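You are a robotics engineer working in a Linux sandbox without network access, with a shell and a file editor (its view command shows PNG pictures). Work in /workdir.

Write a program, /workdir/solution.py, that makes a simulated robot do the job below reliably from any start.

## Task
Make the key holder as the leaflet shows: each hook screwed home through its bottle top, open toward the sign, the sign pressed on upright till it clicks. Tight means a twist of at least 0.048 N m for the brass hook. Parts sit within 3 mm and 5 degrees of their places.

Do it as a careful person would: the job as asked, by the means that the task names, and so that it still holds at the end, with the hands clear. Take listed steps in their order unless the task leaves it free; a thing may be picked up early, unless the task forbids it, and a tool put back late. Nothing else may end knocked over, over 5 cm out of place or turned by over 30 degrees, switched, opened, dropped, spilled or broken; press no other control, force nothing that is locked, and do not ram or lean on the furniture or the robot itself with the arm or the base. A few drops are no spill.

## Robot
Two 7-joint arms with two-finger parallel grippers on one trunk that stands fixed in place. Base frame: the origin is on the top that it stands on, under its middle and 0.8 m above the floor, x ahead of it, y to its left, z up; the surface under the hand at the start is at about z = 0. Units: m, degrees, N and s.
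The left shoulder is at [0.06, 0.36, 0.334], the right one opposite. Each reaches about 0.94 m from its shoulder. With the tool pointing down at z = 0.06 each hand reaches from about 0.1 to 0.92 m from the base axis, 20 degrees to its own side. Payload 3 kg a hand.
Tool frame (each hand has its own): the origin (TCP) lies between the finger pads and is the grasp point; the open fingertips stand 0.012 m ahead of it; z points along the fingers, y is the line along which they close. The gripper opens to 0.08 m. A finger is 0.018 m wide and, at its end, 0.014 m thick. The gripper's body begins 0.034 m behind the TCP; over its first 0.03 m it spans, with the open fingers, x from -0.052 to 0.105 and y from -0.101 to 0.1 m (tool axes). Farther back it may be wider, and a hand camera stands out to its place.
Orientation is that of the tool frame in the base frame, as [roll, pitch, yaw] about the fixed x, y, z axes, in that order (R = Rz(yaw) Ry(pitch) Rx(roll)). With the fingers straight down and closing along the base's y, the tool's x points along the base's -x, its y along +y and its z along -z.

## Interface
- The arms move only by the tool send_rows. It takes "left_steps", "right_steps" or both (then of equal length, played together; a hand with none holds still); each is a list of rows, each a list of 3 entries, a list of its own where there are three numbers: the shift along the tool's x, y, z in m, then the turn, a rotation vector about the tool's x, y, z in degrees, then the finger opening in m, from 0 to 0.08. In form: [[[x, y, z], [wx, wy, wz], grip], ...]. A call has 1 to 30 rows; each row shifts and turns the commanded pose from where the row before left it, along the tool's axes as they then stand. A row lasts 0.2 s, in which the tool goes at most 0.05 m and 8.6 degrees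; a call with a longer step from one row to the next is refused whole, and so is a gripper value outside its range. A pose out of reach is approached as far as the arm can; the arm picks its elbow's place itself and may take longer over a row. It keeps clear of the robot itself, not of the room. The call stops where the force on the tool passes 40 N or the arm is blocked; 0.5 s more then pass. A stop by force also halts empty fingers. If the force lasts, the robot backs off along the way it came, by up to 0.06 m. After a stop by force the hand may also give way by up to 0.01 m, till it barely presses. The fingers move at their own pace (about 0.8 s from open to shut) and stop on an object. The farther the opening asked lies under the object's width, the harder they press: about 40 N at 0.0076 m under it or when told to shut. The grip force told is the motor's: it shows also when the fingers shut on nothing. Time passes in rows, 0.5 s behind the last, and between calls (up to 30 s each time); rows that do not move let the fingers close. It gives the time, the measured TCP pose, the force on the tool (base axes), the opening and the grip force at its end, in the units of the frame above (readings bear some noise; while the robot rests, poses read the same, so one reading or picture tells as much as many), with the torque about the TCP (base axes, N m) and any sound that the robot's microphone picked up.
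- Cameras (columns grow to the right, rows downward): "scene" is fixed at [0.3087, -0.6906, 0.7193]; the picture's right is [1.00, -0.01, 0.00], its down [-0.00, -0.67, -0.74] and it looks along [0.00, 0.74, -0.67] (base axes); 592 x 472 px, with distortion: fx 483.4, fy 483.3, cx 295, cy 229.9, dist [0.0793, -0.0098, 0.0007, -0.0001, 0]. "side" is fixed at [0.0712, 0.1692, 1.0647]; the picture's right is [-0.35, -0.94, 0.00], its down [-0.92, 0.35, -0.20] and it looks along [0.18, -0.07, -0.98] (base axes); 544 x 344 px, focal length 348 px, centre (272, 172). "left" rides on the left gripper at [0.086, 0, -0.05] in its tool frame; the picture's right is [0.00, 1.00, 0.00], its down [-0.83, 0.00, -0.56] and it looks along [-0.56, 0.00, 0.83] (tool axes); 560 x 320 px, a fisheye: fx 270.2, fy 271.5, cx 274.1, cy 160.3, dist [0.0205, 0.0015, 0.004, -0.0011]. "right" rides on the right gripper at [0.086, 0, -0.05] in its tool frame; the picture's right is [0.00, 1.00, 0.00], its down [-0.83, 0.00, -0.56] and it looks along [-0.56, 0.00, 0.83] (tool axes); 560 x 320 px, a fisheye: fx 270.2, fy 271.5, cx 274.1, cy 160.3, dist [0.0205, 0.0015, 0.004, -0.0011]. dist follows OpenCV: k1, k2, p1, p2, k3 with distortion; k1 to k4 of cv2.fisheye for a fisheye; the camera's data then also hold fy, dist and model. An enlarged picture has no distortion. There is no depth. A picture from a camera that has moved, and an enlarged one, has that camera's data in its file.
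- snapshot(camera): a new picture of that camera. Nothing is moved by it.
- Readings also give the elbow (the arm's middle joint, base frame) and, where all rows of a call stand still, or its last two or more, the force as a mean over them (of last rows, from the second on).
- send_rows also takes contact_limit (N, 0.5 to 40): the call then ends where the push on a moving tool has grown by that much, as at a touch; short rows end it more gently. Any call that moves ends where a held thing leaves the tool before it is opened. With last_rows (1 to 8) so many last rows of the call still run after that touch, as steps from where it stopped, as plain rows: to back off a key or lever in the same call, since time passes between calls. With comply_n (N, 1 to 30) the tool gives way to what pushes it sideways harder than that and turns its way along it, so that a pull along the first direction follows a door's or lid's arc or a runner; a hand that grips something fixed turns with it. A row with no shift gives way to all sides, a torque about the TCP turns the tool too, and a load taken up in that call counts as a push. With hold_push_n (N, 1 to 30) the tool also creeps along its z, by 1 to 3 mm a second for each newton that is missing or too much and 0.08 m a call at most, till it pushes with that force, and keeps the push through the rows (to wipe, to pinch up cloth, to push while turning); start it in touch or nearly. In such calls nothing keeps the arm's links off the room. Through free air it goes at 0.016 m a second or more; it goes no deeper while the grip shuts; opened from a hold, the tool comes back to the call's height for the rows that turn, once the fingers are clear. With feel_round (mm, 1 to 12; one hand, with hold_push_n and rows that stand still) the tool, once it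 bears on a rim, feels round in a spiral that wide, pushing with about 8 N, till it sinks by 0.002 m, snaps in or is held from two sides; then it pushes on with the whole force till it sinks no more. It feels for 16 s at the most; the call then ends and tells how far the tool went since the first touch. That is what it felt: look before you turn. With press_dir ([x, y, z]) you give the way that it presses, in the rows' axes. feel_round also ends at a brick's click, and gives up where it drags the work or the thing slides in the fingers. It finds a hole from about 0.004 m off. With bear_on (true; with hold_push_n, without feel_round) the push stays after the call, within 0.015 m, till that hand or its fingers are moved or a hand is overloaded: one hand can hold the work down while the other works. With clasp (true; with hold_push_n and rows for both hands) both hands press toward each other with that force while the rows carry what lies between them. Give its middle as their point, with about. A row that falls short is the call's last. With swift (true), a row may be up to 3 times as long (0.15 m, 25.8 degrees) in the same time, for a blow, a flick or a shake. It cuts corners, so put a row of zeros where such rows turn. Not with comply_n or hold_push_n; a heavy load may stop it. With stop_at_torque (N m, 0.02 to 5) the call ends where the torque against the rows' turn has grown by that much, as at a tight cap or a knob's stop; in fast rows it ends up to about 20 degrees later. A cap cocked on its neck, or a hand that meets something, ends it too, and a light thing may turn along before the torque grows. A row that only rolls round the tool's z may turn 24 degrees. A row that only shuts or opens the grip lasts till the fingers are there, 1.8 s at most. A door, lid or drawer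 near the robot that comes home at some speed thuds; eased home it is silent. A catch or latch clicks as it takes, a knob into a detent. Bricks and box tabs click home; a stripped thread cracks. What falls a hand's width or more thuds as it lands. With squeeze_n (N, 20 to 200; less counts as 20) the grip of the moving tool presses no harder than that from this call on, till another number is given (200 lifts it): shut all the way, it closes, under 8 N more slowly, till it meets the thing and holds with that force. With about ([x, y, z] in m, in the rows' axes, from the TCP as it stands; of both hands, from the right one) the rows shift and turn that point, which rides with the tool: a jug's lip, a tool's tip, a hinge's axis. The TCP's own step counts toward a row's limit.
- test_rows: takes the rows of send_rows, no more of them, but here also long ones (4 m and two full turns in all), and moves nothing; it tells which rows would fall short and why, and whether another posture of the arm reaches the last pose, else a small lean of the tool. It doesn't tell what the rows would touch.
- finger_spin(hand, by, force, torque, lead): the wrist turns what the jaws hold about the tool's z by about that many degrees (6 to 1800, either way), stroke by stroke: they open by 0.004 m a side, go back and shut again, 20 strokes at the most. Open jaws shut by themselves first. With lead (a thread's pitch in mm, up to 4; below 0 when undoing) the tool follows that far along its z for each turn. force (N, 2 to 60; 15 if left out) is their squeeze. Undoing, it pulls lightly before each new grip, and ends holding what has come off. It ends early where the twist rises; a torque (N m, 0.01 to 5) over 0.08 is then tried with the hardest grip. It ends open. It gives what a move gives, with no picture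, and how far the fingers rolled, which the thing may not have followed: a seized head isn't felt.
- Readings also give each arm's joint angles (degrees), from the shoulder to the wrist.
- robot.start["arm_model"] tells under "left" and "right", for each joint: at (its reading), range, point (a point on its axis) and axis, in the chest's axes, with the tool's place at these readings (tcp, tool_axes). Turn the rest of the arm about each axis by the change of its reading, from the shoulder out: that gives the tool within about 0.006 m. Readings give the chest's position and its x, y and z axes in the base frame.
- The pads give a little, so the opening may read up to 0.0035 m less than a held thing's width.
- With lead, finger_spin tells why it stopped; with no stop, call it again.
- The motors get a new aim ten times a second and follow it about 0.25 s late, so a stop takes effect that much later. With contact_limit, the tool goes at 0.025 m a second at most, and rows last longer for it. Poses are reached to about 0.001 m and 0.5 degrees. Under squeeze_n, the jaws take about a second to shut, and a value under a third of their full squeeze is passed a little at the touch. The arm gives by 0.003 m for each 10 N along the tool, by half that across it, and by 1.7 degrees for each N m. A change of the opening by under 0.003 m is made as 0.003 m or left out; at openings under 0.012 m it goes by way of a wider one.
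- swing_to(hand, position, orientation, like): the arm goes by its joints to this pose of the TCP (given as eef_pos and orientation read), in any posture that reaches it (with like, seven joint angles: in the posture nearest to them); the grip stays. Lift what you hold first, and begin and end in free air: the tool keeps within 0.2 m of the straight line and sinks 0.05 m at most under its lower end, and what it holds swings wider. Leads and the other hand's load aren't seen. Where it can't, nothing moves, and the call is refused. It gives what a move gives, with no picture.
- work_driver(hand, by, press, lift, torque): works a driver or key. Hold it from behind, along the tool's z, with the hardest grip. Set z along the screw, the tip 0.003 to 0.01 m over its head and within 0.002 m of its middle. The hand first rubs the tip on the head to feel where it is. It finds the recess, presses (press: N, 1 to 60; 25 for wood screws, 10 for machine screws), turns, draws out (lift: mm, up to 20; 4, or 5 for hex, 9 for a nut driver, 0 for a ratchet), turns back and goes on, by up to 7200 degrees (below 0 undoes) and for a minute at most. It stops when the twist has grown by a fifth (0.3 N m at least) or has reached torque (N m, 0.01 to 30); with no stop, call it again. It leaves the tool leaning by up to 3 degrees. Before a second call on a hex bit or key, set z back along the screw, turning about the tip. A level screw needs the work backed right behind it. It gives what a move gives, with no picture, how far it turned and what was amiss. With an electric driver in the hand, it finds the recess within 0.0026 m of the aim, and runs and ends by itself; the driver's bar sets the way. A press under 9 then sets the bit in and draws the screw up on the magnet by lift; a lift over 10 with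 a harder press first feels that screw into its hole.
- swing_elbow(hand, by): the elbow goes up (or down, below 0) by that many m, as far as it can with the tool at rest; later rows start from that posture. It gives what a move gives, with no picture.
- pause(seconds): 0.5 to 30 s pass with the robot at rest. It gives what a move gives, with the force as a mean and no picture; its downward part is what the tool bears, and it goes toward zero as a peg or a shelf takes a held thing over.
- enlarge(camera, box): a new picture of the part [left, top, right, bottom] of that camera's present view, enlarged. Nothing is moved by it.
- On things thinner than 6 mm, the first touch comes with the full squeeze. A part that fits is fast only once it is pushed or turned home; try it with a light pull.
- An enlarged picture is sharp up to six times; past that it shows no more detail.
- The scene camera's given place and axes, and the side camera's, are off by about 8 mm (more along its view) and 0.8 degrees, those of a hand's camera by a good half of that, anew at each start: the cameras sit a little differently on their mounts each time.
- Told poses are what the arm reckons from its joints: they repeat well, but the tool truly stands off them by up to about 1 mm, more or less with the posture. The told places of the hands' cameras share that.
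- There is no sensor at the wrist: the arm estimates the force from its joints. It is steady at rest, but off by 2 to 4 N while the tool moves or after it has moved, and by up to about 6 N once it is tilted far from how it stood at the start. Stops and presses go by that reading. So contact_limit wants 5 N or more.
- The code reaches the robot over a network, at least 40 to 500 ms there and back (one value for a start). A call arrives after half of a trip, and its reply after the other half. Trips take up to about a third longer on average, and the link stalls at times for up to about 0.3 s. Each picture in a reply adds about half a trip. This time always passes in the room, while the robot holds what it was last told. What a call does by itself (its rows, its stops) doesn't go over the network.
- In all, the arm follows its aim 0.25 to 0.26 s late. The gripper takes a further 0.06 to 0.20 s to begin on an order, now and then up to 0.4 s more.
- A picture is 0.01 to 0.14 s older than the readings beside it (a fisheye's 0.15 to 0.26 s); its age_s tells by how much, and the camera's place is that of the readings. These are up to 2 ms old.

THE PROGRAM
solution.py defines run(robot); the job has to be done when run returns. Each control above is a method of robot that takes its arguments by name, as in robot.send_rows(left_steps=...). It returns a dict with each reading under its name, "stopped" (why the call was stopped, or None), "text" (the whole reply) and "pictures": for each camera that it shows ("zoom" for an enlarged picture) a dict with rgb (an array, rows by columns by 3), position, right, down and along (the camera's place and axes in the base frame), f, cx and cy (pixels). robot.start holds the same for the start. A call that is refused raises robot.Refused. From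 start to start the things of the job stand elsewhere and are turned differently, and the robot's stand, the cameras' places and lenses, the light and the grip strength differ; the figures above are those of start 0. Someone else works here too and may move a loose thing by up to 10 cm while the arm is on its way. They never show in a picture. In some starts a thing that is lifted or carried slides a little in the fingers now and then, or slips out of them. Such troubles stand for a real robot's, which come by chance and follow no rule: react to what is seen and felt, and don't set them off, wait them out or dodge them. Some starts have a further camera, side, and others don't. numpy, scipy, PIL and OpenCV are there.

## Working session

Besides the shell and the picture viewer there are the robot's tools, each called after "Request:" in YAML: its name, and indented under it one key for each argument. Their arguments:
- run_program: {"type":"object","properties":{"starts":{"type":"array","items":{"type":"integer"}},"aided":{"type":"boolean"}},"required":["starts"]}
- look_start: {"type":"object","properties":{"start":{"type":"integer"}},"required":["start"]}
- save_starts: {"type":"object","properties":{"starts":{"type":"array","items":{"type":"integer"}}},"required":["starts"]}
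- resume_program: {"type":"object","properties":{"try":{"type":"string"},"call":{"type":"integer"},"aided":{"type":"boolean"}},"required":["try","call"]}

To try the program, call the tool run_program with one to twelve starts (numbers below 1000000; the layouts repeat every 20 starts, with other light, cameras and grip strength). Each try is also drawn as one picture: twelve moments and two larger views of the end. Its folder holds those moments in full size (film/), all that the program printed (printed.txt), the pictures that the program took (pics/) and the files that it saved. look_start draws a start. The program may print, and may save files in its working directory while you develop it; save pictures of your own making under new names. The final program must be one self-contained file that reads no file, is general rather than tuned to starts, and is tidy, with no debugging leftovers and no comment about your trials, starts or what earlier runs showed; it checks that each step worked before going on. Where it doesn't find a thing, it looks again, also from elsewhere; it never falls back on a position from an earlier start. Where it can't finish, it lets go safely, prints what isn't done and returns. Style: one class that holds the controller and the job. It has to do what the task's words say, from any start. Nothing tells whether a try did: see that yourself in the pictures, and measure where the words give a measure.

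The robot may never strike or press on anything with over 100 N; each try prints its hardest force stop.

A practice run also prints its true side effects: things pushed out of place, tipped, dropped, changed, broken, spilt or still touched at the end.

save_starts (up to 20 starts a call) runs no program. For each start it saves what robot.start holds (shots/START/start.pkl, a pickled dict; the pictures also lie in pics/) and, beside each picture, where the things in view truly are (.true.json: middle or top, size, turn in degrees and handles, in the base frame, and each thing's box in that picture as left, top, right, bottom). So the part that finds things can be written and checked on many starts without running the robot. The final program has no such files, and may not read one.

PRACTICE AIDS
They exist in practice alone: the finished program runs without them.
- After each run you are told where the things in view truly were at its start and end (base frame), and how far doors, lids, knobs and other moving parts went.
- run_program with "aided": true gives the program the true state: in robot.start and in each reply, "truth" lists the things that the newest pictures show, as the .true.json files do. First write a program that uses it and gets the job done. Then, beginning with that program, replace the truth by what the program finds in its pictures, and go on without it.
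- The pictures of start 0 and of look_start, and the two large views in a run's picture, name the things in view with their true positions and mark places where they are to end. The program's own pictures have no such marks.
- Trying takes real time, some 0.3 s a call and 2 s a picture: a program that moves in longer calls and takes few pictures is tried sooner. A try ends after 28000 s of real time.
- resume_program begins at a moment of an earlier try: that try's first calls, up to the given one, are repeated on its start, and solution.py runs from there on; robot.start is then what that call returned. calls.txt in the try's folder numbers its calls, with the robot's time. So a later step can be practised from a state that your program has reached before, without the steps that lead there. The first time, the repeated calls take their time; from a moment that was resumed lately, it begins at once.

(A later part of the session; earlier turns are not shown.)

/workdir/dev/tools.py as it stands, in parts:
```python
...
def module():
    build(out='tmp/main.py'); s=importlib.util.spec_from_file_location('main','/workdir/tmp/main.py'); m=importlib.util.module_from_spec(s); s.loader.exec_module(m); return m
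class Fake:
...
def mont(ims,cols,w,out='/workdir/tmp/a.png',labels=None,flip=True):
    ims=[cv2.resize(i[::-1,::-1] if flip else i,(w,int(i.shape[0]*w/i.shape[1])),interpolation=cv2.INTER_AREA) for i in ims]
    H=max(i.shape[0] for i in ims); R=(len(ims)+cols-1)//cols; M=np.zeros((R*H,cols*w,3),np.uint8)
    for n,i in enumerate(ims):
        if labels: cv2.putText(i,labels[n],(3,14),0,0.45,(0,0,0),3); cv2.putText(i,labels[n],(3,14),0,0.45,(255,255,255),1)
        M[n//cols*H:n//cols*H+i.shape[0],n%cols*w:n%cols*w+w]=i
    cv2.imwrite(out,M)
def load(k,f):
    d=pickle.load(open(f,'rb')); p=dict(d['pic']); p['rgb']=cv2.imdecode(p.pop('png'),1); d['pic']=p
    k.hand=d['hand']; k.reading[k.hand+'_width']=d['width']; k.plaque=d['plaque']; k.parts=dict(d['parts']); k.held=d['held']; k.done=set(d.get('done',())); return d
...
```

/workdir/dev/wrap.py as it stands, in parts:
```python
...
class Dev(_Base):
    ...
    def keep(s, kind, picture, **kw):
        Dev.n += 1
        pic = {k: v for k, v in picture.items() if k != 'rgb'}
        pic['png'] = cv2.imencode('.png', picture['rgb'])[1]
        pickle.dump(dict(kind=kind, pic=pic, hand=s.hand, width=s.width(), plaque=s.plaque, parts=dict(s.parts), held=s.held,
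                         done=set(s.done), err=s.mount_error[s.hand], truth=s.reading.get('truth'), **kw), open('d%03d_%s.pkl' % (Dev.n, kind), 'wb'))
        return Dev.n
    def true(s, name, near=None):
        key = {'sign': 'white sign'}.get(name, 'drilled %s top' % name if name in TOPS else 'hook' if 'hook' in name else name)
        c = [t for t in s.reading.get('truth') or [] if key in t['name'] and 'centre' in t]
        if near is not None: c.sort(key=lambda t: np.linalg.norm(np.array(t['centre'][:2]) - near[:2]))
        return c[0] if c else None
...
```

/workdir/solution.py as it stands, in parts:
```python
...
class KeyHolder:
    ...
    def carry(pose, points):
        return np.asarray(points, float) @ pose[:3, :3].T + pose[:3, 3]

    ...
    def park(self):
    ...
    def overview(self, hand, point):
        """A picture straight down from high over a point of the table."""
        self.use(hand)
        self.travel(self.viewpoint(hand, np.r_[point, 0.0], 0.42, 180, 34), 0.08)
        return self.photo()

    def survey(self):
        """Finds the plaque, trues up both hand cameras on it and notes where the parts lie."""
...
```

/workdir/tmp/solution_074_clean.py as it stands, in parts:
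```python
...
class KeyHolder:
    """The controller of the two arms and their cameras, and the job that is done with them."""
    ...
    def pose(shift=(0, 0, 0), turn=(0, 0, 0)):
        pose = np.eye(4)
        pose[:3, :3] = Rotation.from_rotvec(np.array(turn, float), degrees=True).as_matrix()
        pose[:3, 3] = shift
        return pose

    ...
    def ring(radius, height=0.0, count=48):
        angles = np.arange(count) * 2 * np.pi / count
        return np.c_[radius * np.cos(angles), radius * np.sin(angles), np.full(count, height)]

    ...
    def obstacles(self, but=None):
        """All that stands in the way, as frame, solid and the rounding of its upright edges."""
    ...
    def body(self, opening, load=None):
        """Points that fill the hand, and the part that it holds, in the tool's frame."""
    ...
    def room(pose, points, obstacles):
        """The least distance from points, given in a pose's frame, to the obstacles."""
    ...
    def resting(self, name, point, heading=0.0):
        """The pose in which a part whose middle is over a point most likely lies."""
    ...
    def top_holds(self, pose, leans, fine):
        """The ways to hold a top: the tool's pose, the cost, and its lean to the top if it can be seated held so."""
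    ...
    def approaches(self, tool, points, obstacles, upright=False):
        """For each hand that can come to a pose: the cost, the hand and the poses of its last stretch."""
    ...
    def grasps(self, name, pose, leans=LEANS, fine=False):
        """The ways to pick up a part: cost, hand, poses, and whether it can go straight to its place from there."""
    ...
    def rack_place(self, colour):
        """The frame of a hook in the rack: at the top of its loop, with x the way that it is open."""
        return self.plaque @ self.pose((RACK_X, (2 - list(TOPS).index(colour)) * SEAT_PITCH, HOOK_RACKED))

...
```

View /workdir/runs/074_start330/film.png

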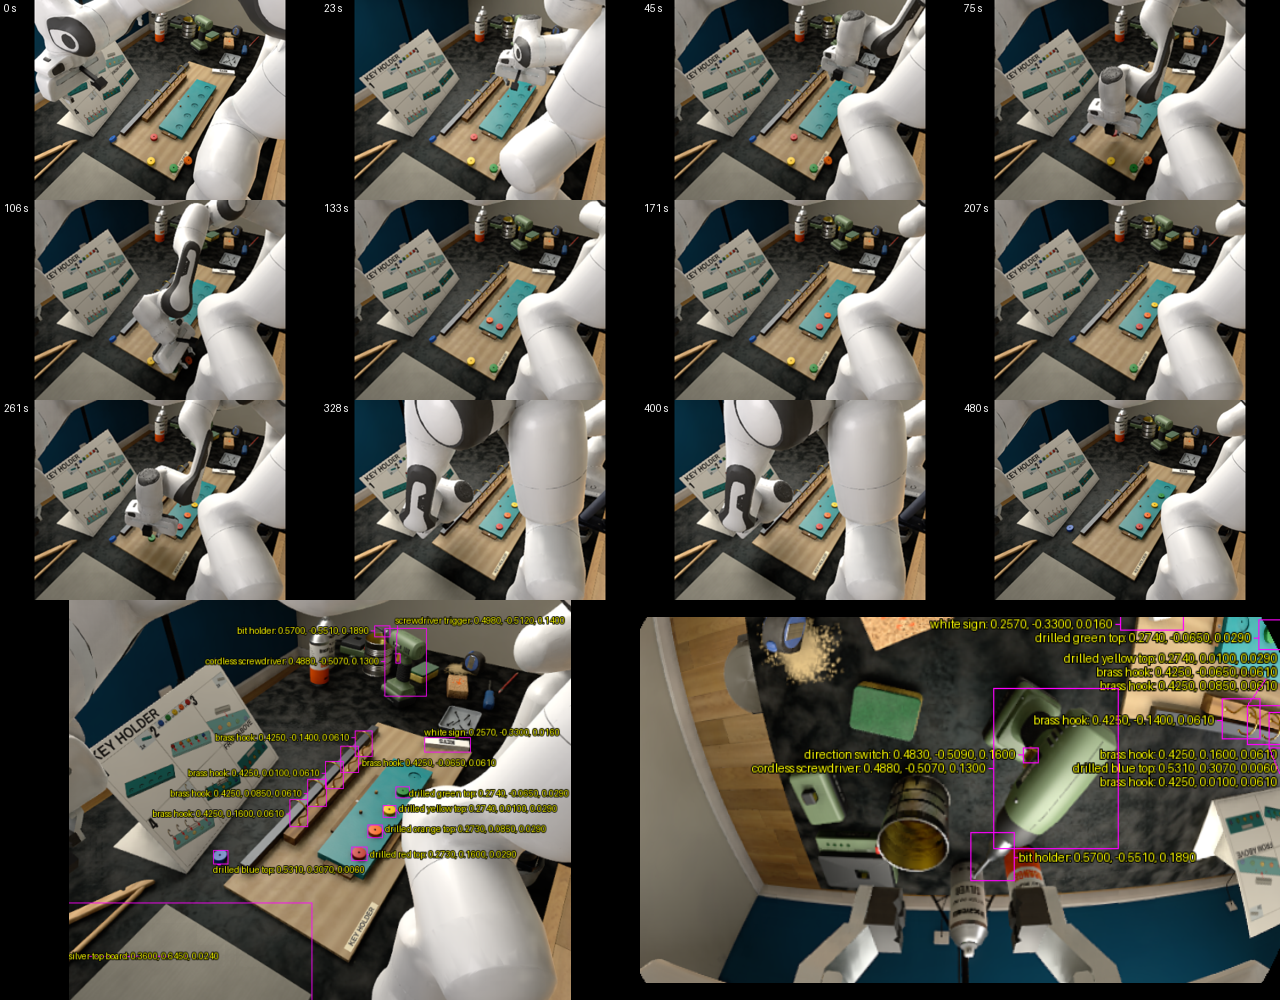

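```bash
cd /workdir && cat dev/tools.py; ls dev shots | head -80; python3 - <<'E'
import json,glob,os
for s in range(20):
    fs=sorted(glob.glob(f'shots/{s}/**/*.true.json',recursive=True))
    seen=None;pl=None
    for f in fs:
        d=json.load(open(f))
        it=d if isinstance(d,list) else d.get('things',d)
        for t in it:
            n=t.get('name','') if isinstance(t,dict) else ''
            if 'leaflet' in n: seen=t
            if 'plaque' in n: pl=t
    print(s, {k:v for k,v in (seen or {}).items() if k!='box'}, (pl or {}).get('middle'))
E
```

```text
"""offline helpers: build, fake robot, drawing"""
import sys,glob,pickle,json,importlib.util,numpy as np,cv2,os
def build(dev=None,out='solution.py'):
    t=''.join(open(f).read() for f in sorted(glob.glob('/workdir/src/[a-z]_*.py')))
    if dev is not None: t+='\n\n'+dev+'\n'+open('/workdir/dev/wrap.py').read()
    open('/workdir/'+out,'w').write(t)
def module():
    build(out='tmp/main.py'); s=importlib.util.spec_from_file_location('main','/workdir/tmp/main.py'); m=importlib.util.module_from_spec(s); s.loader.exec_module(m); return m
class Fake:
    class Refused(Exception): pass
    def __init__(s,n=0): s.start=pickle.load(open(f'/workdir/shots/{n}/start.pkl','rb'))
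    def test_rows(s,**k): return {'text':'every row is in reach'}
def draw(k,pic,pose,segs,im=None,col=(255,0,255),up=1):
    if im is None: im=cv2.resize(pic['rgb'][:,:,::-1],None,fx=up,fy=up,interpolation=cv2.INTER_CUBIC)
    for a,b in segs:
        P=k.project(pic,k.carry(pose,np.linspace(a,b,max(2,int(np.linalg.norm(b-a)/0.002)))[:-1]))
        for p in (P+0.5)*up-0.5: cv2.circle(im,tuple(int(v) for v in np.round(p*16)),16,col,-1,cv2.LINE_AA,4)
    return im
def mont(ims,cols,w,out='/workdir/tmp/a.png',labels=None,flip=True):
    ims=[cv2.resize(i[::-1,::-1] if flip else i,(w,int(i.shape[0]*w/i.shape[1])),interpolation=cv2.INTER_AREA) for i in ims]
    H=max(i.shape[0] for i in ims); R=(len(ims)+cols-1)//cols; M=np.zeros((R*H,cols*w,3),np.uint8)
    for n,i in enumerate(ims):
        if labels: cv2.putText(i,labels[n],(3,14),0,0.45,(0,0,0),3); cv2.putText(i,labels[n],(3,14),0,0.45,(255,255,255),1)
        M[n//cols*H:n//cols*H+i.shape[0],n%cols*w:n%cols*w+w]=i
    cv2.imwrite(out,M)
def load(k,f):
    d=pickle.load(open(f,'rb')); p=dict(d['pic']); p['rgb']=cv2.imdecode(p.pop('png'),1); d['pic']=p
    k.hand=d['hand']; k.reading[k.hand+'_width']=d['width']; k.plaque=d['plaque']; k.parts=dict(d['parts']); k.held=d['held']; k.done=set(d.get('done',())); return d
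def show(files,cols=4,w=420):
    m=module(); k=m.KeyHolder(Fake()); ims=[];lab=[]
    for f in files:
        d=load(k,f); p=d['pic']; r=d.get('res'); im=p['rgb'][:,:,::-1].copy()
        if r is not None:
            if d['kind']=='top': im=draw(k,p,r,k.top_outline(p,r,d['args'][4] if len(d['args'])>4 else False))
            if d['kind']=='sign': im=draw(k,p,r,k.face_outline())
            if d['kind']=='back': im=draw(k,p,r,k.back_outline(p,r))
            if d['kind']=='hook': im=draw(k,p,r,k.hook_outline(p,r))
            if d['kind']=='trace': im=draw(k,p,r,k.closed(np.vstack([m.WIRE,m.HOOK_TIP]))[:-1])
            if d['kind']=='seat': im=draw(k,p,r,np.vstack([k.closed(k.ring(0.016,0.004)),k.closed(k.ring(0.0019,0,16))]))
        ims.append(im); lab.append(f.split('/')[-2][4:]+' '+f.split('/')[-1][:-4])
    mont(ims,cols,w,labels=lab)
if __name__=='__main__':
    dev=sys.argv[1] if len(sys.argv)>1 else None
    if len(sys.argv)>2:
        import base64,zlib
        dev='STATE=%r\n'%base64.b64encode(zlib.compress(open('/workdir/runs/%s/s%04d.pkl'%(sys.argv[2],int(sys.argv[3])),'rb').read())).decode()+dev
    build(dev)
dev:
base.py
cal.py
ed.py
ex1.py
ex10.py
ex11.py
ex12.py
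ex13.py
ex2.py
ex3.py
ex4.py
ex5.py
ex6.py
ex7.py
ex8.py
ex9.py
lg.sh
sh.py
tools.py
wrap.py

shots:
0
1
10
11
12
13
14
15
16
17
18
19
2
3
317
4
5
6
7
76
8
9
91
0 {'name': 'key holder leaflet', 'centre': [0.661, 0.158, 0.133], 'size': [0.42, 0.193, 0.265], 'yaw': -78.0, 'tilt': 0, 'foot_top_z': [0.0, 0.265]} None
1 {'name': 'key holder leaflet', 'centre': [0.655, 0.186, 0.133], 'size': [0.42, 0.193, 0.265], 'yaw': -82.0, 'tilt': 0, 'foot_top_z': [0.0, 0.265]} None
2 {'name': 'key holder leaflet', 'centre': [0.705, -0.025, 0.133], 'size': [0.42, 0.193, 0.265], 'yaw': -96.0, 'tilt': 0, 'foot_top_z': [0.0, 0.265]} None
3 {'name': 'key holder leaflet', 'centre': [0.648, 0.057, 0.133], 'size': [0.42, 0.193, 0.265], 'yaw': -94.0, 'tilt': 0, 'foot_top_z': [0.0, 0.265]} None
4 {'name': 'key holder leaflet', 'centre': [0.655, 0.133, 0.133], 'size': [0.42, 0.193, 0.265], 'yaw': -101.0, 'tilt': 0, 'foot_top_z': [0.0, 0.265]} None
5 {'name': 'key holder leaflet', 'centre': [0.688, 0.127, 0.133], 'size': [0.42, 0.193, 0.265], 'yaw': -90.0, 'tilt': 0, 'foot_top_z': [0.0, 0.265]} None
6 {'name': 'key holder leaflet', 'centre': [0.64, 0.099, 0.133], 'size': [0.42, 0.193, 0.265], 'yaw': -87.0, 'tilt': 0, 'foot_top_z': [0.0, 0.265]} None
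7 {'name': 'key holder leaflet', 'centre': [0.688, 0.108, 0.133], 'size': [0.42, 0.193, 0.265], 'yaw': -101.0, 'tilt': 0, 'foot_top_z': [0.0, 0.265]} None
8 {'name': 'key holder leaflet', 'centre': [0.688, 0.014, 0.133], 'size': [0.42, 0.193, 0.265], 'yaw': -98.0, 'tilt': 0, 'foot_top_z': [0.0, 0.265]} None
9 {'name': 'key holder leaflet', 'centre': [0.643, -0.014, 0.133], 'size': [0.42, 0.193, 0.265], 'yaw': -102.0, 'tilt': 0, 'foot_top_z': [0.0, 0.265]} None
10 {'name': 'key holder leaflet', 'centre': [0.691, 0.184, 0.133], 'size': [0.42, 0.193, 0.265], 'yaw': -80.0, 'tilt': 0, 'foot_top_z': [0.0, 0.265]} None
11 {'name': 'key holder leaflet', 'centre': [0.651, 0.139, 0.133], 'size': [0.42, 0.193, 0.265], 'yaw': -98.0, 'tilt': 0, 'foot_top_z': [0.0, 0.265]} None
12 {'name': 'key holder leaflet', 'centre': [0.614, 0.116, 0.133], 'size': [0.42, 0.193, 0.265], 'yaw': -90.0, 'tilt': 0, 'foot_top_z': [0.0, 0.265]} None
13 {'name': 'key holder leaflet', 'centre': [0.671, 0.141, 0.133], 'size': [0.42, 0.193, 0.265], 'yaw': -84.0, 'tilt': 0, 'foot_top_z': [0.0, 0.265]} None
14 {'name': 'key holder leaflet', 'centre': [0.694, 0.173, 0.133], 'size': [0.42, 0.193, 0.265], 'yaw': -73.0, 'tilt': 0, 'foot_top_z': [0.0, 0.265]} None
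15 {'name': 'key holder leaflet', 'centre': [0.709, 0.097, 0.133], 'size': [0.42, 0.193, 0.265], 'yaw': -95.0, 'tilt': 0, 'foot_top_z': [0.0, 0.265]} None
16 {'name': 'key holder leaflet', 'centre': [0.688, 0.096, 0.133], 'size': [0.42, 0.193, 0.265], 'yaw': -75.0, 'tilt': 0, 'foot_top_z': [0.0, 0.265]} None
17 {'name': 'key holder leaflet', 'centre': [0.71, -0.001, 0.133], 'size': [0.42, 0.193, 0.265], 'yaw': -96.0, 'tilt': 0, 'foot_top_z': [0.0, 0.265]} None
18 {'name': 'key holder leaflet', 'centre': [0.71, 0.142, 0.133], 'size': [0.42, 0.193, 0.265], 'yaw': -71.0, 'tilt': 0, 'foot_top_z': [0.0, 0.265]} None
19 {'name': 'key holder leaflet', 'centre': [0.694, 0.189, 0.133], 'size': [0.42, 0.193, 0.265], 'yaw': -88.0, 'tilt': 0, 'foot_top_z': [0.0, 0.265]} None
```

```bash
cd /workdir && ls runs/074_start330/pics | grep png | tr '\n' ' '; cat tmp/m.sh; sed -n 150,176p runs/074_start330/calls.txt
```

```text
000_left.png 000_right.png 000_scene.png 000_side.png 010_left.png 013_left.png 015_left.png 018_left.png 020_left.png 024_right.png 027_right.png 029_right.png 032_right.png 034_right.png 041_right.png 042_zoom.png 054_zoom.png 061_right.png 062_zoom.png 068_right.png 069_zoom.png 097_right.png 098_zoom.png 109_zoom.png 117_right.png 118_zoom.png 123_right.png 124_zoom.png 136_zoom.png 143_right.png 144_zoom.png 151_right.png 152_zoom.png 173_right.png 174_zoom.png 185_zoom.png 193_right.png 194_zoom.png 201_left.png 202_zoom.png 205_left.png 206_zoom.png 210_left.png 211_zoom.png 215_left.png 216_zoom.png 220_left.png 221_zoom.png 224_left.png 225_zoom.png 229_left.png 230_zoom.png 233_left.png 234_zoom.png 238_left.png 239_zoom.png 242_left.png 243_zoom.png 247_left.png 248_zoom.png 251_left.png 252_zoom.png 256_left.png 257_zoom.png #!/bin/bash
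# usage: m.sh dir cols width names...
D=$1; C=$2; W=$3; shift 3
python3 - "$D" "$C" "$W" "$@" <<'P'
import sys,cv2,numpy as np,glob
D,C,W=sys.argv[1],int(sys.argv[2]),int(sys.argv[3]); ims=[]
for n in sys.argv[4:]:
  for f in sorted(glob.glob(f'{D}/{n}.png')):
    i=cv2.imread(f)
    if 'scene' not in f and 'film' not in f and '_side' not in f and 'dbg' not in f: i=i[::-1,::-1].copy()
    if W: i=cv2.resize(i,(W,int(i.shape[0]*W/i.shape[1])),interpolation=cv2.INTER_AREA)
    cv2.putText(i,f.split('/')[-1][:-4] if '*' not in D else f.split('/')[1][4:],(4,16),0,0.55,(255,0,255),2); ims.append(i)
H=max(i.shape[0] for i in ims); Wd=max(i.shape[1] for i in ims); R=(len(ims)+C-1)//C
M=np.zeros((R*H,C*Wd,3),np.uint8)
for k,i in enumerate(ims): M[k//C*H:k//C*H+i.shape[0],k%C*Wd:k%C*Wd+i.shape[1]]=i
cv2.imwrite('/workdir/tmp/a.png',M)
P
150 261.1 s send_rows
151 263.0 s send_rows
152 264.8 s send_rows
153 265.7 s send_rows
154 266.0 s test_rows
155 269.2 s send_rows
156 269.2 s enlarge
157 270.7 s send_rows
158 271.7 s send_rows
159 274.1 s send_rows
160 274.8 s send_rows
161 276.3 s send_rows
162 277.7 s send_rows
163 277.8 s snapshot
164 278.1 s enlarge
165 282.7 s send_rows
166 284.4 s test_rows
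167 287.6 s send_rows
168 288.2 s test_rows
169 292.4 s send_rows
170 292.5 s snapshot
171 292.7 s enlarge
172 294.0 s test_rows
173 296.8 s send_rows
174 296.8 s snapshot
175 297.0 s enlarge
176 309.9 s test_rows
```

```bash
cd /workdir && bash tmp/m.sh runs/074_start330/pics 3 560 010_left 024_right 201_left 205_left 206_zoom 210_left
```

```text
(no output)
```

View /workdir/tmp/a.png

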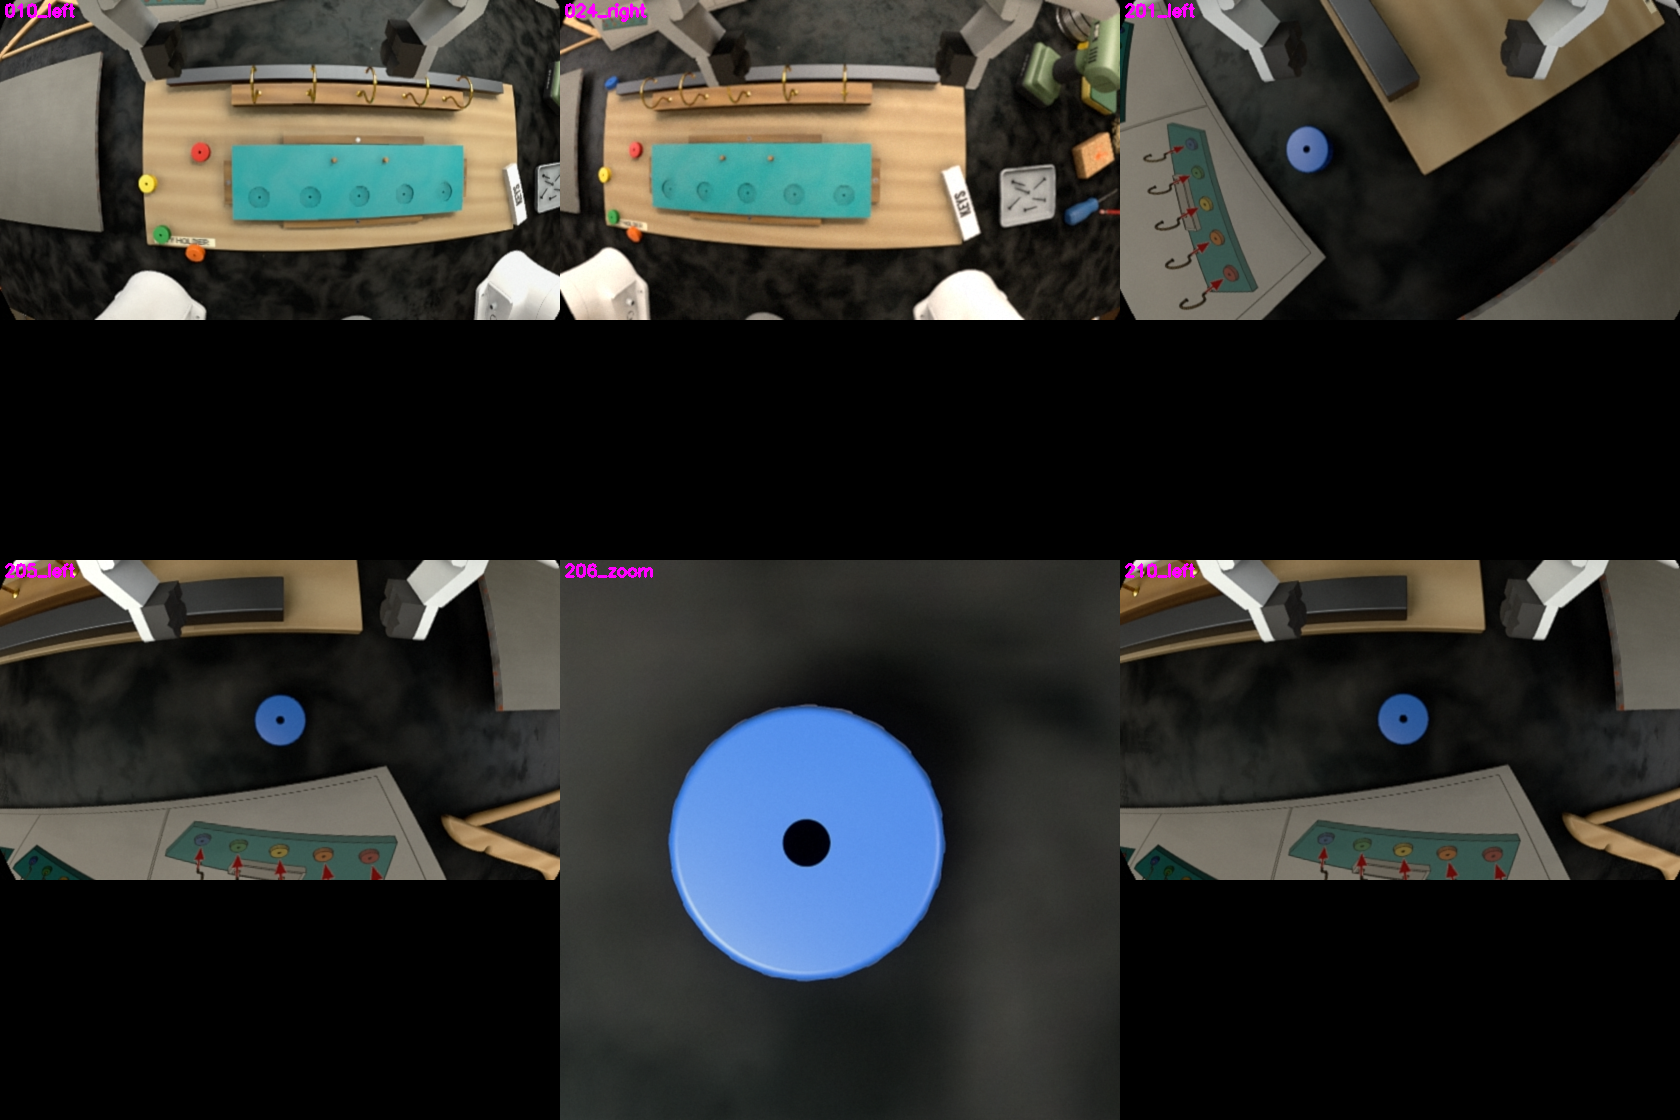

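```bash
cd /workdir && cat dev/wrap.py | cut -c1-330
```

```text
# ---------------- dev wrapper (not part of the final file) ----------------
import pickle, time, traceback
_Base = KeyHolder
np.set_printoptions(suppress=True)
class Dev(_Base):
    n = 0; refused = []
    truth = {}; told = 0
    def log(s, *a):
        t = ' '.join(['[%.0f]' % s.reading['clock']] + [str(x) for x in a])
        for x, y in (("{'stop_at_torque': 0.3}", 'T'), ("{'contact_limit': 8}", 'C'), ('array', ''), ('np.float64', ''), ('stopped in row', 'STOP')): t = t.replace(x, y)
        open('log.txt', 'a').write(t.split(' hand): the force on the tool changed')[0].split(' hand): the torque grew')[0] + '\n')
        if ('TROUBLE' in t or 'MOVED' in t) and Dev.told < 6: Dev.told += 1; print(t[:160], flush=True)
    def keep(s, kind, picture, **kw):
        Dev.n += 1
        pic = {k: v for k, v in picture.items() if k != 'rgb'}
        pic['png'] = cv2.imencode('.png', picture['rgb'])[1]
        pickle.dump(dict(kind=kind, pic=pic, hand=s.hand, width=s.width(), plaque=s.plaque, parts=dict(s.parts), held=s.held,
                         done=set(s.done), err=s.mount_error[s.hand], truth=s.reading.get('truth'), **kw), open('d%03d_%s.pkl' % (Dev.n, kind), 'wb'))
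        return Dev.n
    def true(s, name, near=None):
        key = {'sign': 'white sign'}.get(name, 'drilled %s top' % name if name in TOPS else 'hook' if 'hook' in name else name)
        c = [t for t in s.reading.get('truth') or [] if key in t['name'] and 'centre' in t]
        if near is not None: c.sort(key=lambda t: np.linalg.norm(np.array(t['centre'][:2]) - near[:2]))
        return c[0] if c else None
    def cmp(s, name, pose):
        if pose is None: return 'NONE truth %s' % ((s.true(name) or {}).get('centre'),)
        c = s.carry(pose, (0, 0, 0.006 if name in TOPS else 0.007)); t = s.true(name)
        out = '%s tilt %.1f' % (np.round(c * 1e3, 1), s.tilt_of(pose)) + (' yaw %.1f' % s.heading_of(pose) if name == 'sign' else '')
        if t: out += ' err %s ttilt %s' % (np.round((c - t['centre']) * 1e3, 1), t['tilt']) + (' tyaw %s' % t['yaw'] if name == 'sign' else '')
        return out
    def photo(s, points=None):
        a = s.measured(s.hand); p = super().photo(points); d = np.linalg.norm((p['tool'] - a)[:3, 3])
        if d > 0.0005: s.log('  drift at photo %.1f mm' % (d * 1e3))
        return p
    def fit(s, *a, **k):
        r = super().fit(*a, **k); s.share = r[1]; return r
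    def fit_top(s, picture, colour, *a, **k):
        s.share = -1; r = super().fit_top(picture, colour, *a, **k); n = s.keep('top', picture, colour=colour, args=a, kw=k, res=r)
        s.log(' #%d top' % n, colour, 'held' if s.held else '', s.cmp(colour, r), 'share %.2f' % s.share,
              ('slid %s' % np.round(s.between(a[0], r)[:3, 3] * 1e3, 1)) if s.held and r is not None else ''); return r
    def fit_seat(s, picture, colour):
        r = super().fit_seat(picture, colour); s.keep('seat', picture, colour=colour, res=r)
        s.log('  seat', None if r is None else np.round((r - s.seat(colour))[:3, 3] * 1e3, 1), 'share %.2f' % s.share); return r
    def fit_sign(s, picture, *a, **k):
        s.share = -1; r = super().fit_sign(picture, *a, **k); n = s.keep('back' if k else 'sign', picture, args=a, res=r)
        s.log(' #%d sign' % n, k or '', 'held' if s.held else '', s.cmp('sign', r), 'share %.2f' % s.share); return r
    def fit_pegs(s, picture):
        r = super().fit_pegs(picture); n = s.keep('pegs', picture, res=r)
        s.log(' #%d pegs' % n, None if r is None else (np.round((r - s.sign_place())[:3, 3] * 1e3, 1), round(s.heading_of(r), 2))); return r
    def notice(s, picture, names):
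        b = dict(s.parts); s.keep('wide', picture); r = super().notice(picture, names)
        ch = [n for n in s.parts if n not in b or s.parts[n] is not b[n]]
        for n in ch: s.log('  noticed', n, s.cmp(n, s.parts[n]))
        return r
    def calibrate(s, o):
        super().calibrate(o); e = s.mount_error[s.hand]; t = s.true('plaque')
        s.log('cal', s.hand, np.round(e[:3, 3] * 1e3, 1), np.round(s.turn_of(e), 2), 'plaque', np.round(s.plaque[:3, 3] * 1e3, 1), round(s.heading_of(s.plaque), 2))
    def first_in_reach(s, options):
        s.refused = []; r = super().first_in_reach(options)
        if s.refused or r is None: s.log('  refused %d of %d' % (len(s.refused), len(options)), s.refused[:2], 'FAILED' if r is None else '')
        return r
    def reaches(s, poses, **kw):
        ok = super().reaches(poses, **kw)
        if not ok: s.refused.append('%s %s t%.0f %s' % (s.hand[0], np.round(poses[-1][:3, 3], 3), s.tilt_of(poses[-1]), np.round(s.wrist(s.hand, poses[-1]), 2)))
        return ok
    def send(s, rows, **o):
        goal = s.aim[s.hand]
        for a, b, _ in rows: goal = goal @ s.pose(a, b)
        try: return super().send(rows, **o)
        finally:
            r = s.reading; m = s.measured(s.hand); h = s.hand
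            ex = [l for l in r['text'].split('\n') if not l.startswith(('left_', 'right_', 'chest', 'clock', 'left joints', 'right joints'))]
            if VERBOSE or r['stopped'] or 'out of reach' in r['text'] or 'heard' in r['text'] or 'contact_limit' in o or 'stop_at_torque' in o:
                s.log('   ', h[0], len(rows), o or '', 'at', np.round(m[:3, 3] * 1e3, 1), 'off', np.round((m - goal)[:3, 3] * 1e3, 1), 'F', r[h + '_wrist_force'], 'w', r[h + '_width'], 'Tz', r[h + '_torque'][2], 'hd %.1f' % s.heading_of(m), ' '.join(ex)[:200])
            s.reading.pop('heard', None); s.watch()
    def attempt(s, step, *a, **k):
        s.dump(); s.log('==', step.__name__, *a, 'call', Counted.calls); r = super().attempt(step, *a, **k); s.log('== ->', r); return r
    seen = {}
    def watch(s):
        for t in s.reading.get('truth') or []:
            if 'centre' in t and ('drilled' in t['name'] or 'sign' in t['name']):
                n = t['name'].split()[1]; c = np.array(t['centre']); b = Dev.seen.get(n); Dev.seen[n] = c
                if s.held and s.held[0] == n: Dev.seen[n] = None
                elif b is not None and np.linalg.norm(c - b) > 0.004: s.log('  MOVED', n, b, c, t['tilt'])
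    def dump(s):
        st = {k: v for k, v in s.__dict__.items() if k not in ('robot', 'survey')}; st['calls'] = Counted.calls
        st['reading'] = {k: v for k, v in s.reading.items() if k not in ('pictures', 'arm_model')}
        st['lens'] = {h: {**l, 'rgb': np.zeros_like(l['rgb'])} for h, l in s.lens.items()}
        pickle.dump(st, open('s%04d.pkl' % Counted.calls, 'wb'))
    def straighten(s, place):
        b = s.reading[s.hand + '_joint angles']; t = s.reading['clock']; super().straighten(place); s.log(' straightened', s.hand, b, '->', s.reading[s.hand + '_joint angles'], '%.1f s' % (s.reading['clock'] - t), s.reading['stopped'], s.reading[s.hand + '_width'])
    def put_down(s): s.log(' put down'); return super().put_down()
    def slide_free(s, n): s.log(' slide free', n); return super().slide_free(n)
    def search(s, n): s.log(' search', n); return super().search(n)
    def pick_up(s, n, *a):
        super().pick_up(n, *a)
        s.log(' picked', n, s.hand, 'tilt %.0f lean %.0f' % (s.tilt_of(s.aim[s.hand]), s.tilt_of(s.held[1])), 'heading %.0f' % s.heading_of(s.aim[s.hand]), 'w', s.width())
    def note(s, t):
        s.log('TROUBLE', repr(t))
        if not isinstance(t, RuntimeError): s.log(traceback.format_exc())
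    def fit_hook(s, picture, guess, moves, slack, sunk=False):
        s.share = -1; r = super().fit_hook(picture, guess, moves, slack, sunk); n = s.keep('hook', picture, args=(guess, moves, slack, sunk), res=r)
        t = s.true('x hook', guess[:3, 3]); d = None if r is None else s.between(guess, r)
        s.log(' #%d hook' % n, 'held' if s.held else '', None if r is None else (np.round(d[:3, 3] * 1e3, 1), np.round(s.turn_of(d), 1), 'tip', np.round(s.carry(r, HOOK_TIP) * 1e3, 1), 'yaw %.1f' % s.heading_of(r)), 'share %.2f' % s.share, t and (t['centre'], t['yaw'], t['tilt'])); return r
    def trace_hook(s, name, pictures, poses, spread):
        r, score = super().trace_hook(name, pictures, poses, spread)
        ns = [s.keep('trace', p, name=name, res=r, score=score, guess=poses[0]) for p in pictures]
        c = s.carry(r, (0, 0, -0.047)); T = sorted([t for t in s.reading.get('truth') or [] if 'hook' in t['name'] and 'centre' in t], key=lambda t: np.linalg.norm(t['centre'] - c))
        s.log(' #%s trace' % ns, np.round(c * 1e3, 1), 'tilt %.0f' % np.degrees(np.arccos(r[2, 2])), 'score %.2f' % score, T and (T[0]['centre'], T[0]['tilt']),
              '' if len(poses) > 1 else ('moved', np.round(s.between(poses[0], r)[:3, 3] * 1e3), np.round(s.turn_of(s.between(poses[0], r)))))
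        return r, score
    def take_hook(s, name, grip):
        super().take_hook(name, grip); h = s.held[1]
        s.log(' took', name, s.hand, 'tool tilt %.0f hd %.0f' % (s.tilt_of(grip), s.heading_of(grip)), 'tcp in hook', np.round(np.linalg.inv(h)[:3, 3] * 1e3), 'rel %.0f' % s.tilt_of(h), 'w', s.width())
    def measure_held_hook(s, also):
        b = s.held[1]; p = super().measure_held_hook(also)
        s.log('  in hand: was', np.round(s.carry(b, HOOK_TIP) * 1e3, 1), 'now', np.round(s.carry(s.held[1], HOOK_TIP) * 1e3, 1), 'loop', np.round(s.held[1][:3, 3] * 1e3, 1)); return p
    def gauge_hook(s, levels):
        b = s.held[1]; super().gauge_hook(levels); s.log('  MISS gauged', np.round(s.carry(b, HOOK_TIP)[2] * 1e3, 1), '->', np.round(s.carry(s.held[1], HOOK_TIP)[2] * 1e3, 1))
    def rack_hole(s, p, c):
        r = super().rack_hole(p, c); s.log('  rack hole', np.round((r - s.rack_place(c)[:3, 3])[:2] * 1e3, 1)); return r
    def set_opening(s, o, **kw):
        super().set_opening(o, **kw)
        if o == 0 and kw.get('squeeze_n') == 40:
            s.log('   shut w', s.width())
            if s.width() < 0.0025 and s.measured(s.hand)[2, 3] < 0.07 and globals().get('SHOW'): s.keep('shut', s.photo(s.carry(s.measured(s.hand), s.ring(0.035, 0.01, 8))))
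    def tried(s, step, *a):
        if step.__name__ in ('put_away', 'let_down'): s.log(' --', step.__name__)
        return super().tried(step, *a)
    def grasps(s, name, pose, *a, **k):
        if globals().get('FORCE_SLIDE') and s.tilt_of(pose) > 8: return []
        W = super().grasps(name, pose, *a, **k)
        if globals().get('FORCE_FINE') and s.tilt_of(pose) > 8 and name in TOPS and not k.get('fine'): return []
        return W
    def fix_hook(s, c):
        return super().fix_hook(c) if c.split()[0] in HOOKS else True

class Counted:
    calls = 0
    def __init__(s, robot): s.r = robot; s.start = robot.start; s.Refused = robot.Refused
    def __getattr__(s, n):
        def f(**k):
            Counted.calls += 1
            return getattr(s.r, n)(**k)
        return f

def run(robot):
    robot = Counted(robot)
    if 'STATE' in globals():
        import base64, zlib
        k = Dev.__new__(Dev); st = pickle.loads(zlib.decompress(base64.b64decode(STATE))); Counted.calls = st.pop('calls'); k.__dict__.update(st); k.robot = robot
        k.__dict__.setdefault('held_aside', None); k.__dict__.setdefault('cramped', False); k.__dict__.setdefault('face_down', False); k.__dict__.setdefault('refusals', []); k.__dict__.setdefault('blocked_grasps', []); k.reading.update(robot.start); k.survey = lambda: True
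    else:
        k = Dev(robot)
    if 'SCRIPT' in globals(): return SCRIPT(k)
    k.run()
```

```bash
cd /workdir && nproc && cat > dev/ex14.py <<'E'
"""where a moved top has no grasp by the model"""
import sys; sys.path.insert(0,'dev')
from tools import *
from multiprocessing import Pool
m=module()
def job(a):
    y0,x,y=a
    k=m.KeyHolder(Fake()); k.plaque=k.pose((0.295,y0,0.0)); k.hand='left'
    k.parts={c+' hook':k.rack_place(c) for c in m.TOPS}
    p=k.resting('blue',np.array([x,y0+y,0.0])); k.parts['blue']=p
    core=k.ring(0.014,0.006,12)
    obs=k.obstacles(but='blue')
    fr,h,r=obs; real=[i for i in range(len(h)) if i not in range(3+len(m.FITTINGS),3+len(m.FITTINGS)+len(m.KEEP_OUT)+1) and i>1]
    if k.room(p,core,(fr[real],h[real],r[real]))<=0: return '#'
    if k.grasps('blue',p): return '.'
    if k.grasps('blue',p,m.FINE_LEANS,True): return 'f'
    return 'X'
if __name__=='__main__':
    xs=np.arange(0.58,0.07,-0.02); ys=np.arange(0.48,-0.101,-0.02)
    for y0 in (0.06,-0.09):
        with Pool() as P: R=P.map(job,[(y0,x,y) for x in xs for y in ys])
        print('y0',y0,'columns: plaque y from',ys[0],'to',round(ys[-1],2))
        for i,x in enumerate(xs): print('%.2f'%x,' '.join(R[i*len(ys):(i+1)*len(ys)]))
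E
time timeout 560 python3 dev/ex14.py
```

```text
2
real	9m20.010s
user	0m0.614s
sys	0m0.075s
```

```bash
cd /workdir && python3 - <<'E'
import sys; sys.path.insert(0,'dev')
from tools import *
ims=[];lab=[]
for s in range(20):
    p=pickle.load(open(f'shots/{s}/start.pkl','rb'))['pictures']['scene']
    ims.append(p['rgb'][:,:,::-1].copy()); lab.append(str(s))
mont(ims,5,380,labels=lab,flip=False)
E
```

```text
(no output)
```

View /workdir/tmp/a.png

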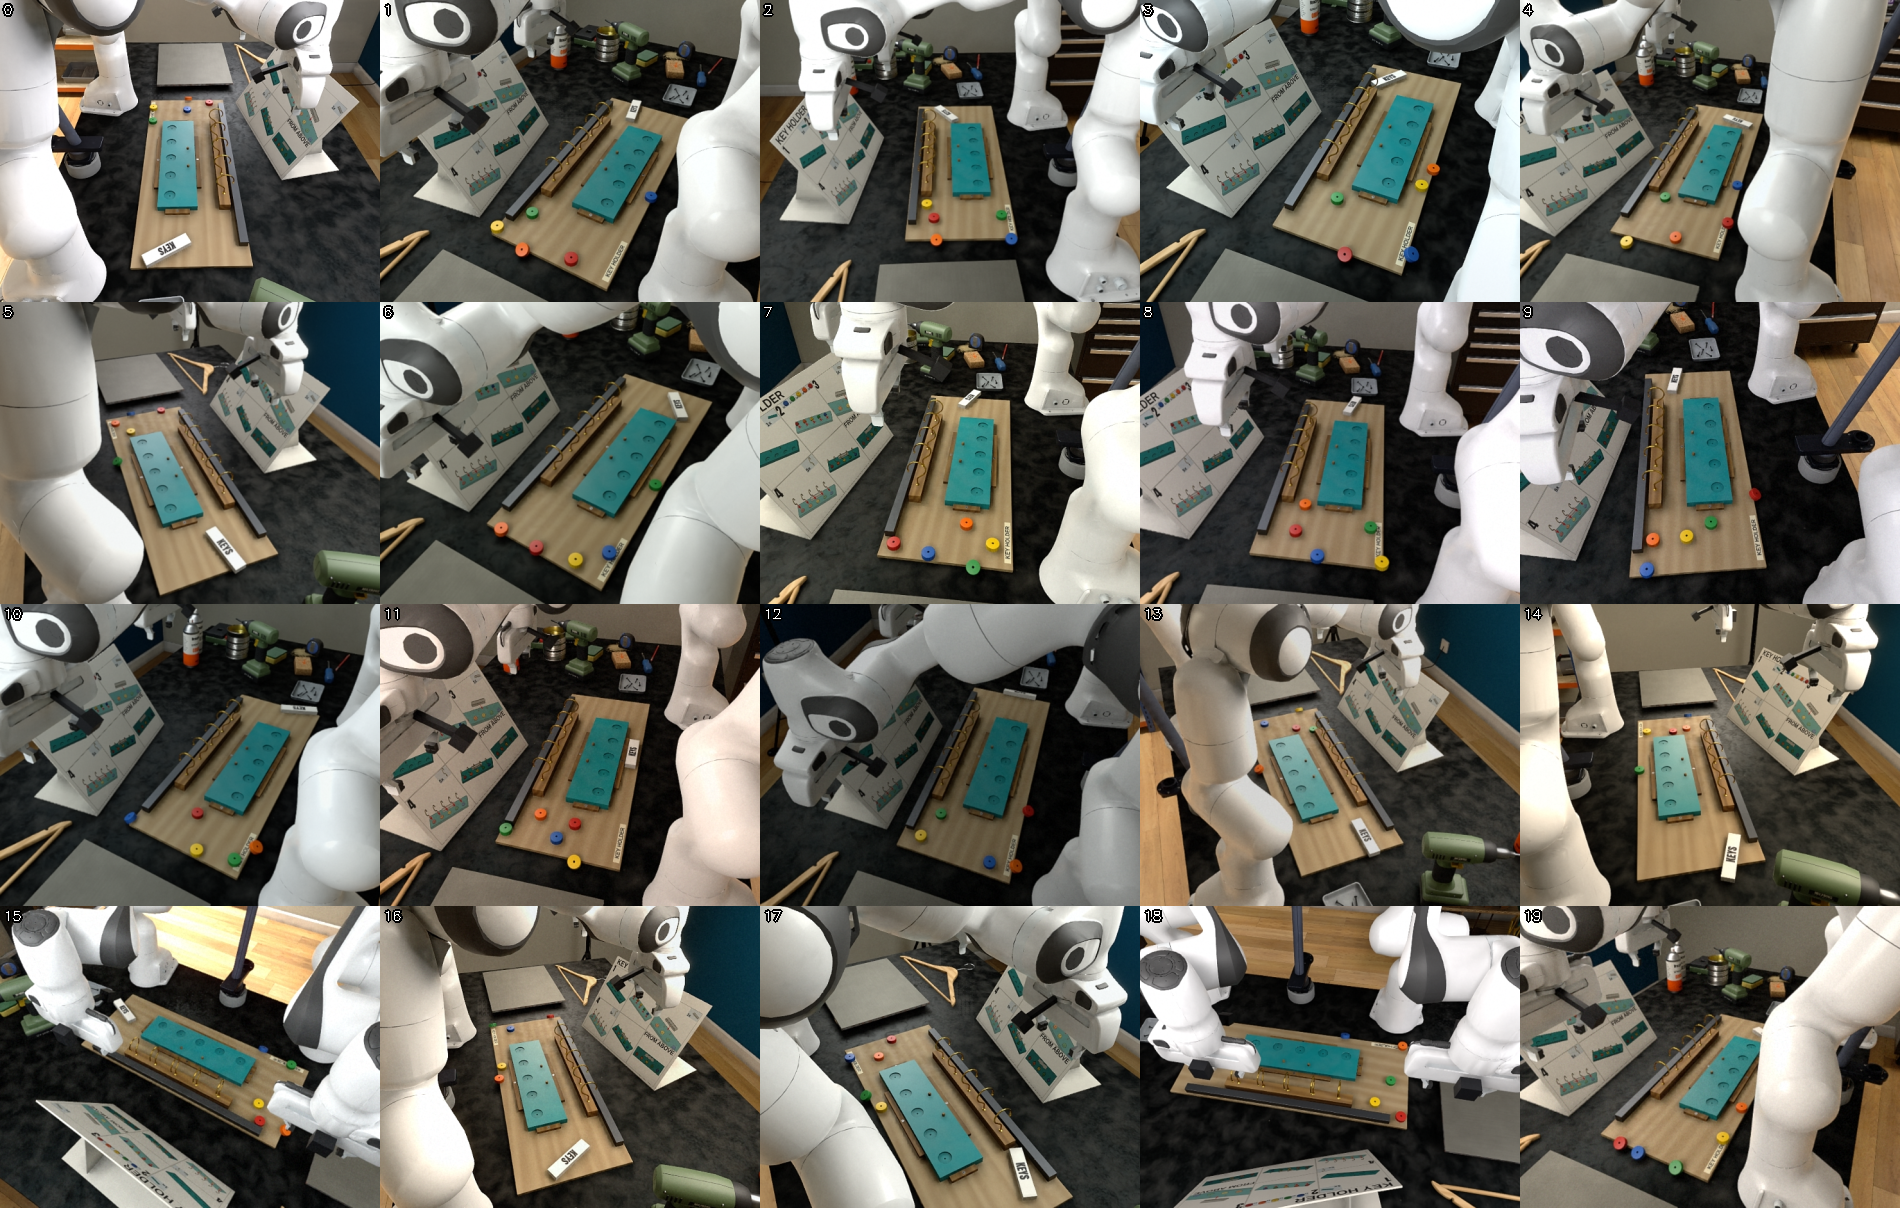

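```bash
cd /workdir; pgrep -af ex14.py; pkill -f dev/ex14.py; cmp solution.py tmp/solution_074_clean.py && echo "solution.py is the clean 074 build"
cat > dev/ex14.py <<'E'
"""where a moved top has no grasp by the model (first feasible hold ends the search)"""
import os; os.environ['OMP_NUM_THREADS']=os.environ['OPENBLAS_NUM_THREADS']='1'
import sys; sys.path.insert(0,'dev')
from tools import *
m=module(); k=m.KeyHolder(Fake()); k.hand='left'; points=k.body(m.GAP)
def any_hold(p,obs,leans,fine):
    H=sorted(k.top_holds(p,leans,fine),key=lambda h:h[1])
    return any(k.approaches(t,points,obs) for t,_,_ in H)
def job(y0,x,y):
    k.plaque=k.pose((0.295,y0,0.0)); k.parts={c+' hook':k.rack_place(c) for c in m.TOPS}
    p=k.resting('blue',np.array([x,y0+y,0.0]))
    obs=k.obstacles(); fr,h,r=obs; real=list(range(2,3+len(m.FITTINGS)))
    if k.room(p,k.ring(0.014,0.006,12),(fr[real],h[real],r[real]))<=0: return '#'
    return '.' if any_hold(p,obs,m.LEANS,False) else 'X'
y0=float(sys.argv[1]); ys=np.arange(0.46,0.15,-0.02)
print('y0',y0,'plaque y from 0.46 to 0.16',flush=True)
for x in np.arange(0.58,0.07,-0.02): print('%.2f'%x,' '.join(job(y0,x,y) for y in ys),flush=True)
E
(timeout 400 python3 dev/ex14.py 0.06 > tmp/map_a.txt &  timeout 400 python3 dev/ex14.py -0.09 > tmp/map_b.txt; wait); paste tmp/map_a.txt tmp/map_b.txt
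```

```text
solution.py is the clean 074 build
y0 0.06 plaque y from 0.46 to 0.16	y0 -0.09 plaque y from 0.46 to 0.16
0.58 X X X X X X X X X X X X X X X X	0.58 X X X X X X X X X X X X X X X X
0.56 X X X X X X X X X X X X X X X X	0.56 X X X X X X X X X X X X X X X X
0.54 X X X X X X X X X X X X X X X X	0.54 X X X X X X X X X X X X X X X X
0.52 X X X X X X X X X X X X X X X X	0.52 X X X X X X X X X X X X X X X X
0.50 X X X X . . . . . . . . . X X X	0.50 X X X X . . . . . . . . . X X X
0.48 X X X X . . . . # # # # # # # #	0.48 X X X X . . . . # # # # # # # #
0.46 X X X X . . . X # # # # # # # #	0.46 X X X X . . . X # # # # # # # #
0.44 X X X . . . . . # # # # # # # #	0.44 X X X . . . . . # # # # # # # #
0.42 X X . . . . . . . . . . X # # #	0.42 X X . . . . . . . . . . X # # #
0.40 X X . . . . . . . . . . . . # #	0.40 X X . . . . . . . . . . . . # #
0.38 X X . . . . . . . . . . . . . X	0.38 X X . . . . . . . . . . . . . X
0.36 X X . . . . . . . . . . . . # #	0.36 X X . . . . . . . . . . . . # #
0.34 X X . . . . . . . . . . . # . .	0.34 X X . . . . . . . . . . . # . .
0.32 X X . . . . . . . . . . . # . .	0.32 X X . . . . . . . . . . . # . .
0.30 X X X . . . . . . . . . . # . .	0.30 X X . . . . . . . . . . . # . .
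0.28 X X X . . . . . . . . . . # . .	0.28 X X . . . . . . . . . . . # . .
0.26 X X X . . . . . . . . . . # . .	0.26 X X . . . . . . . . . . . # . .
0.24 X X X . . . . . . . . . . # # #	0.24 X X X . . . . . . . . . . # # #
0.22 X X X X . X . . . . . . . . . .	0.22 X X X . . . . . . . . . . . . .
0.20 X X X X X X . . . . . . . . . .	0.20 X X X . . . . . . . . . . . . .
0.18 X X X X X X . . . . . . . . . .	0.18 X X X . . . . . . . . . . . . .
0.16 . X . . X . X X X X X X X . . .	0.16 X X X X . . . . . . . . . . . .
0.14 . . . X X X X X X X X X X . . .	0.14 X X X X X . . . . . . . . . . .
0.12 . . . . X X X X X X X X X . . .	0.12 X X X X X X . . . . . . . . . .
0.10 . . . X X X X X X X X X X X . .	0.10 X X X X X X . . . . . . . . . .
0.08 . . . X X X X X X X X X X X . .	0.08 X X X X X X X . . . . . . . . .
```

```bash
cd /workdir && cat dev/ed.py && ls runs | grep -E "^06[7-9]" && for d in runs/067*; do grep -n -A14 "^VERBOSE\|^STATE" $d/solution.py | cut -c1-220 | head -40; done; cat > tmp/script_leaf.py <<'E'
VERBOSE=0; HOOKS=[]
def SCRIPT(k):
    k.survey()
    for hand, y in (('right', 0.05), ('left', 0.12)):
        p = k.overview(hand, k.carry(k.plaque, (0.25, y, 0))[:2])
        k.keep('leaf', p)
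    k.park()
E
python3 dev/tools.py "$(cat tmp/script_leaf.py)"
```

```text
def sub(f,a,b):
    f='/workdir/src/'+f if '/' not in f else f
    s=open(f).read(); assert s.count(a)>=1,(f,a); open(f,'w').write(s.replace(a,b))
def part(f,a,b,new):
    """replace from marker a up to (not including) marker b"""
    f='/workdir/src/'+f if '/' not in f else f
    s=open(f).read(); i=s.index(a); j=s.index(b,i+1) if b else len(s); open(f,'w').write(s[:i]+new+s[j:])
068_start317
069_start156
069_start160
069_start163
069_start168
069_start170
069_start171
069_start172
069_start174
069_start178
069_start179grep: runs/067*/solution.py: No such file or directory
```

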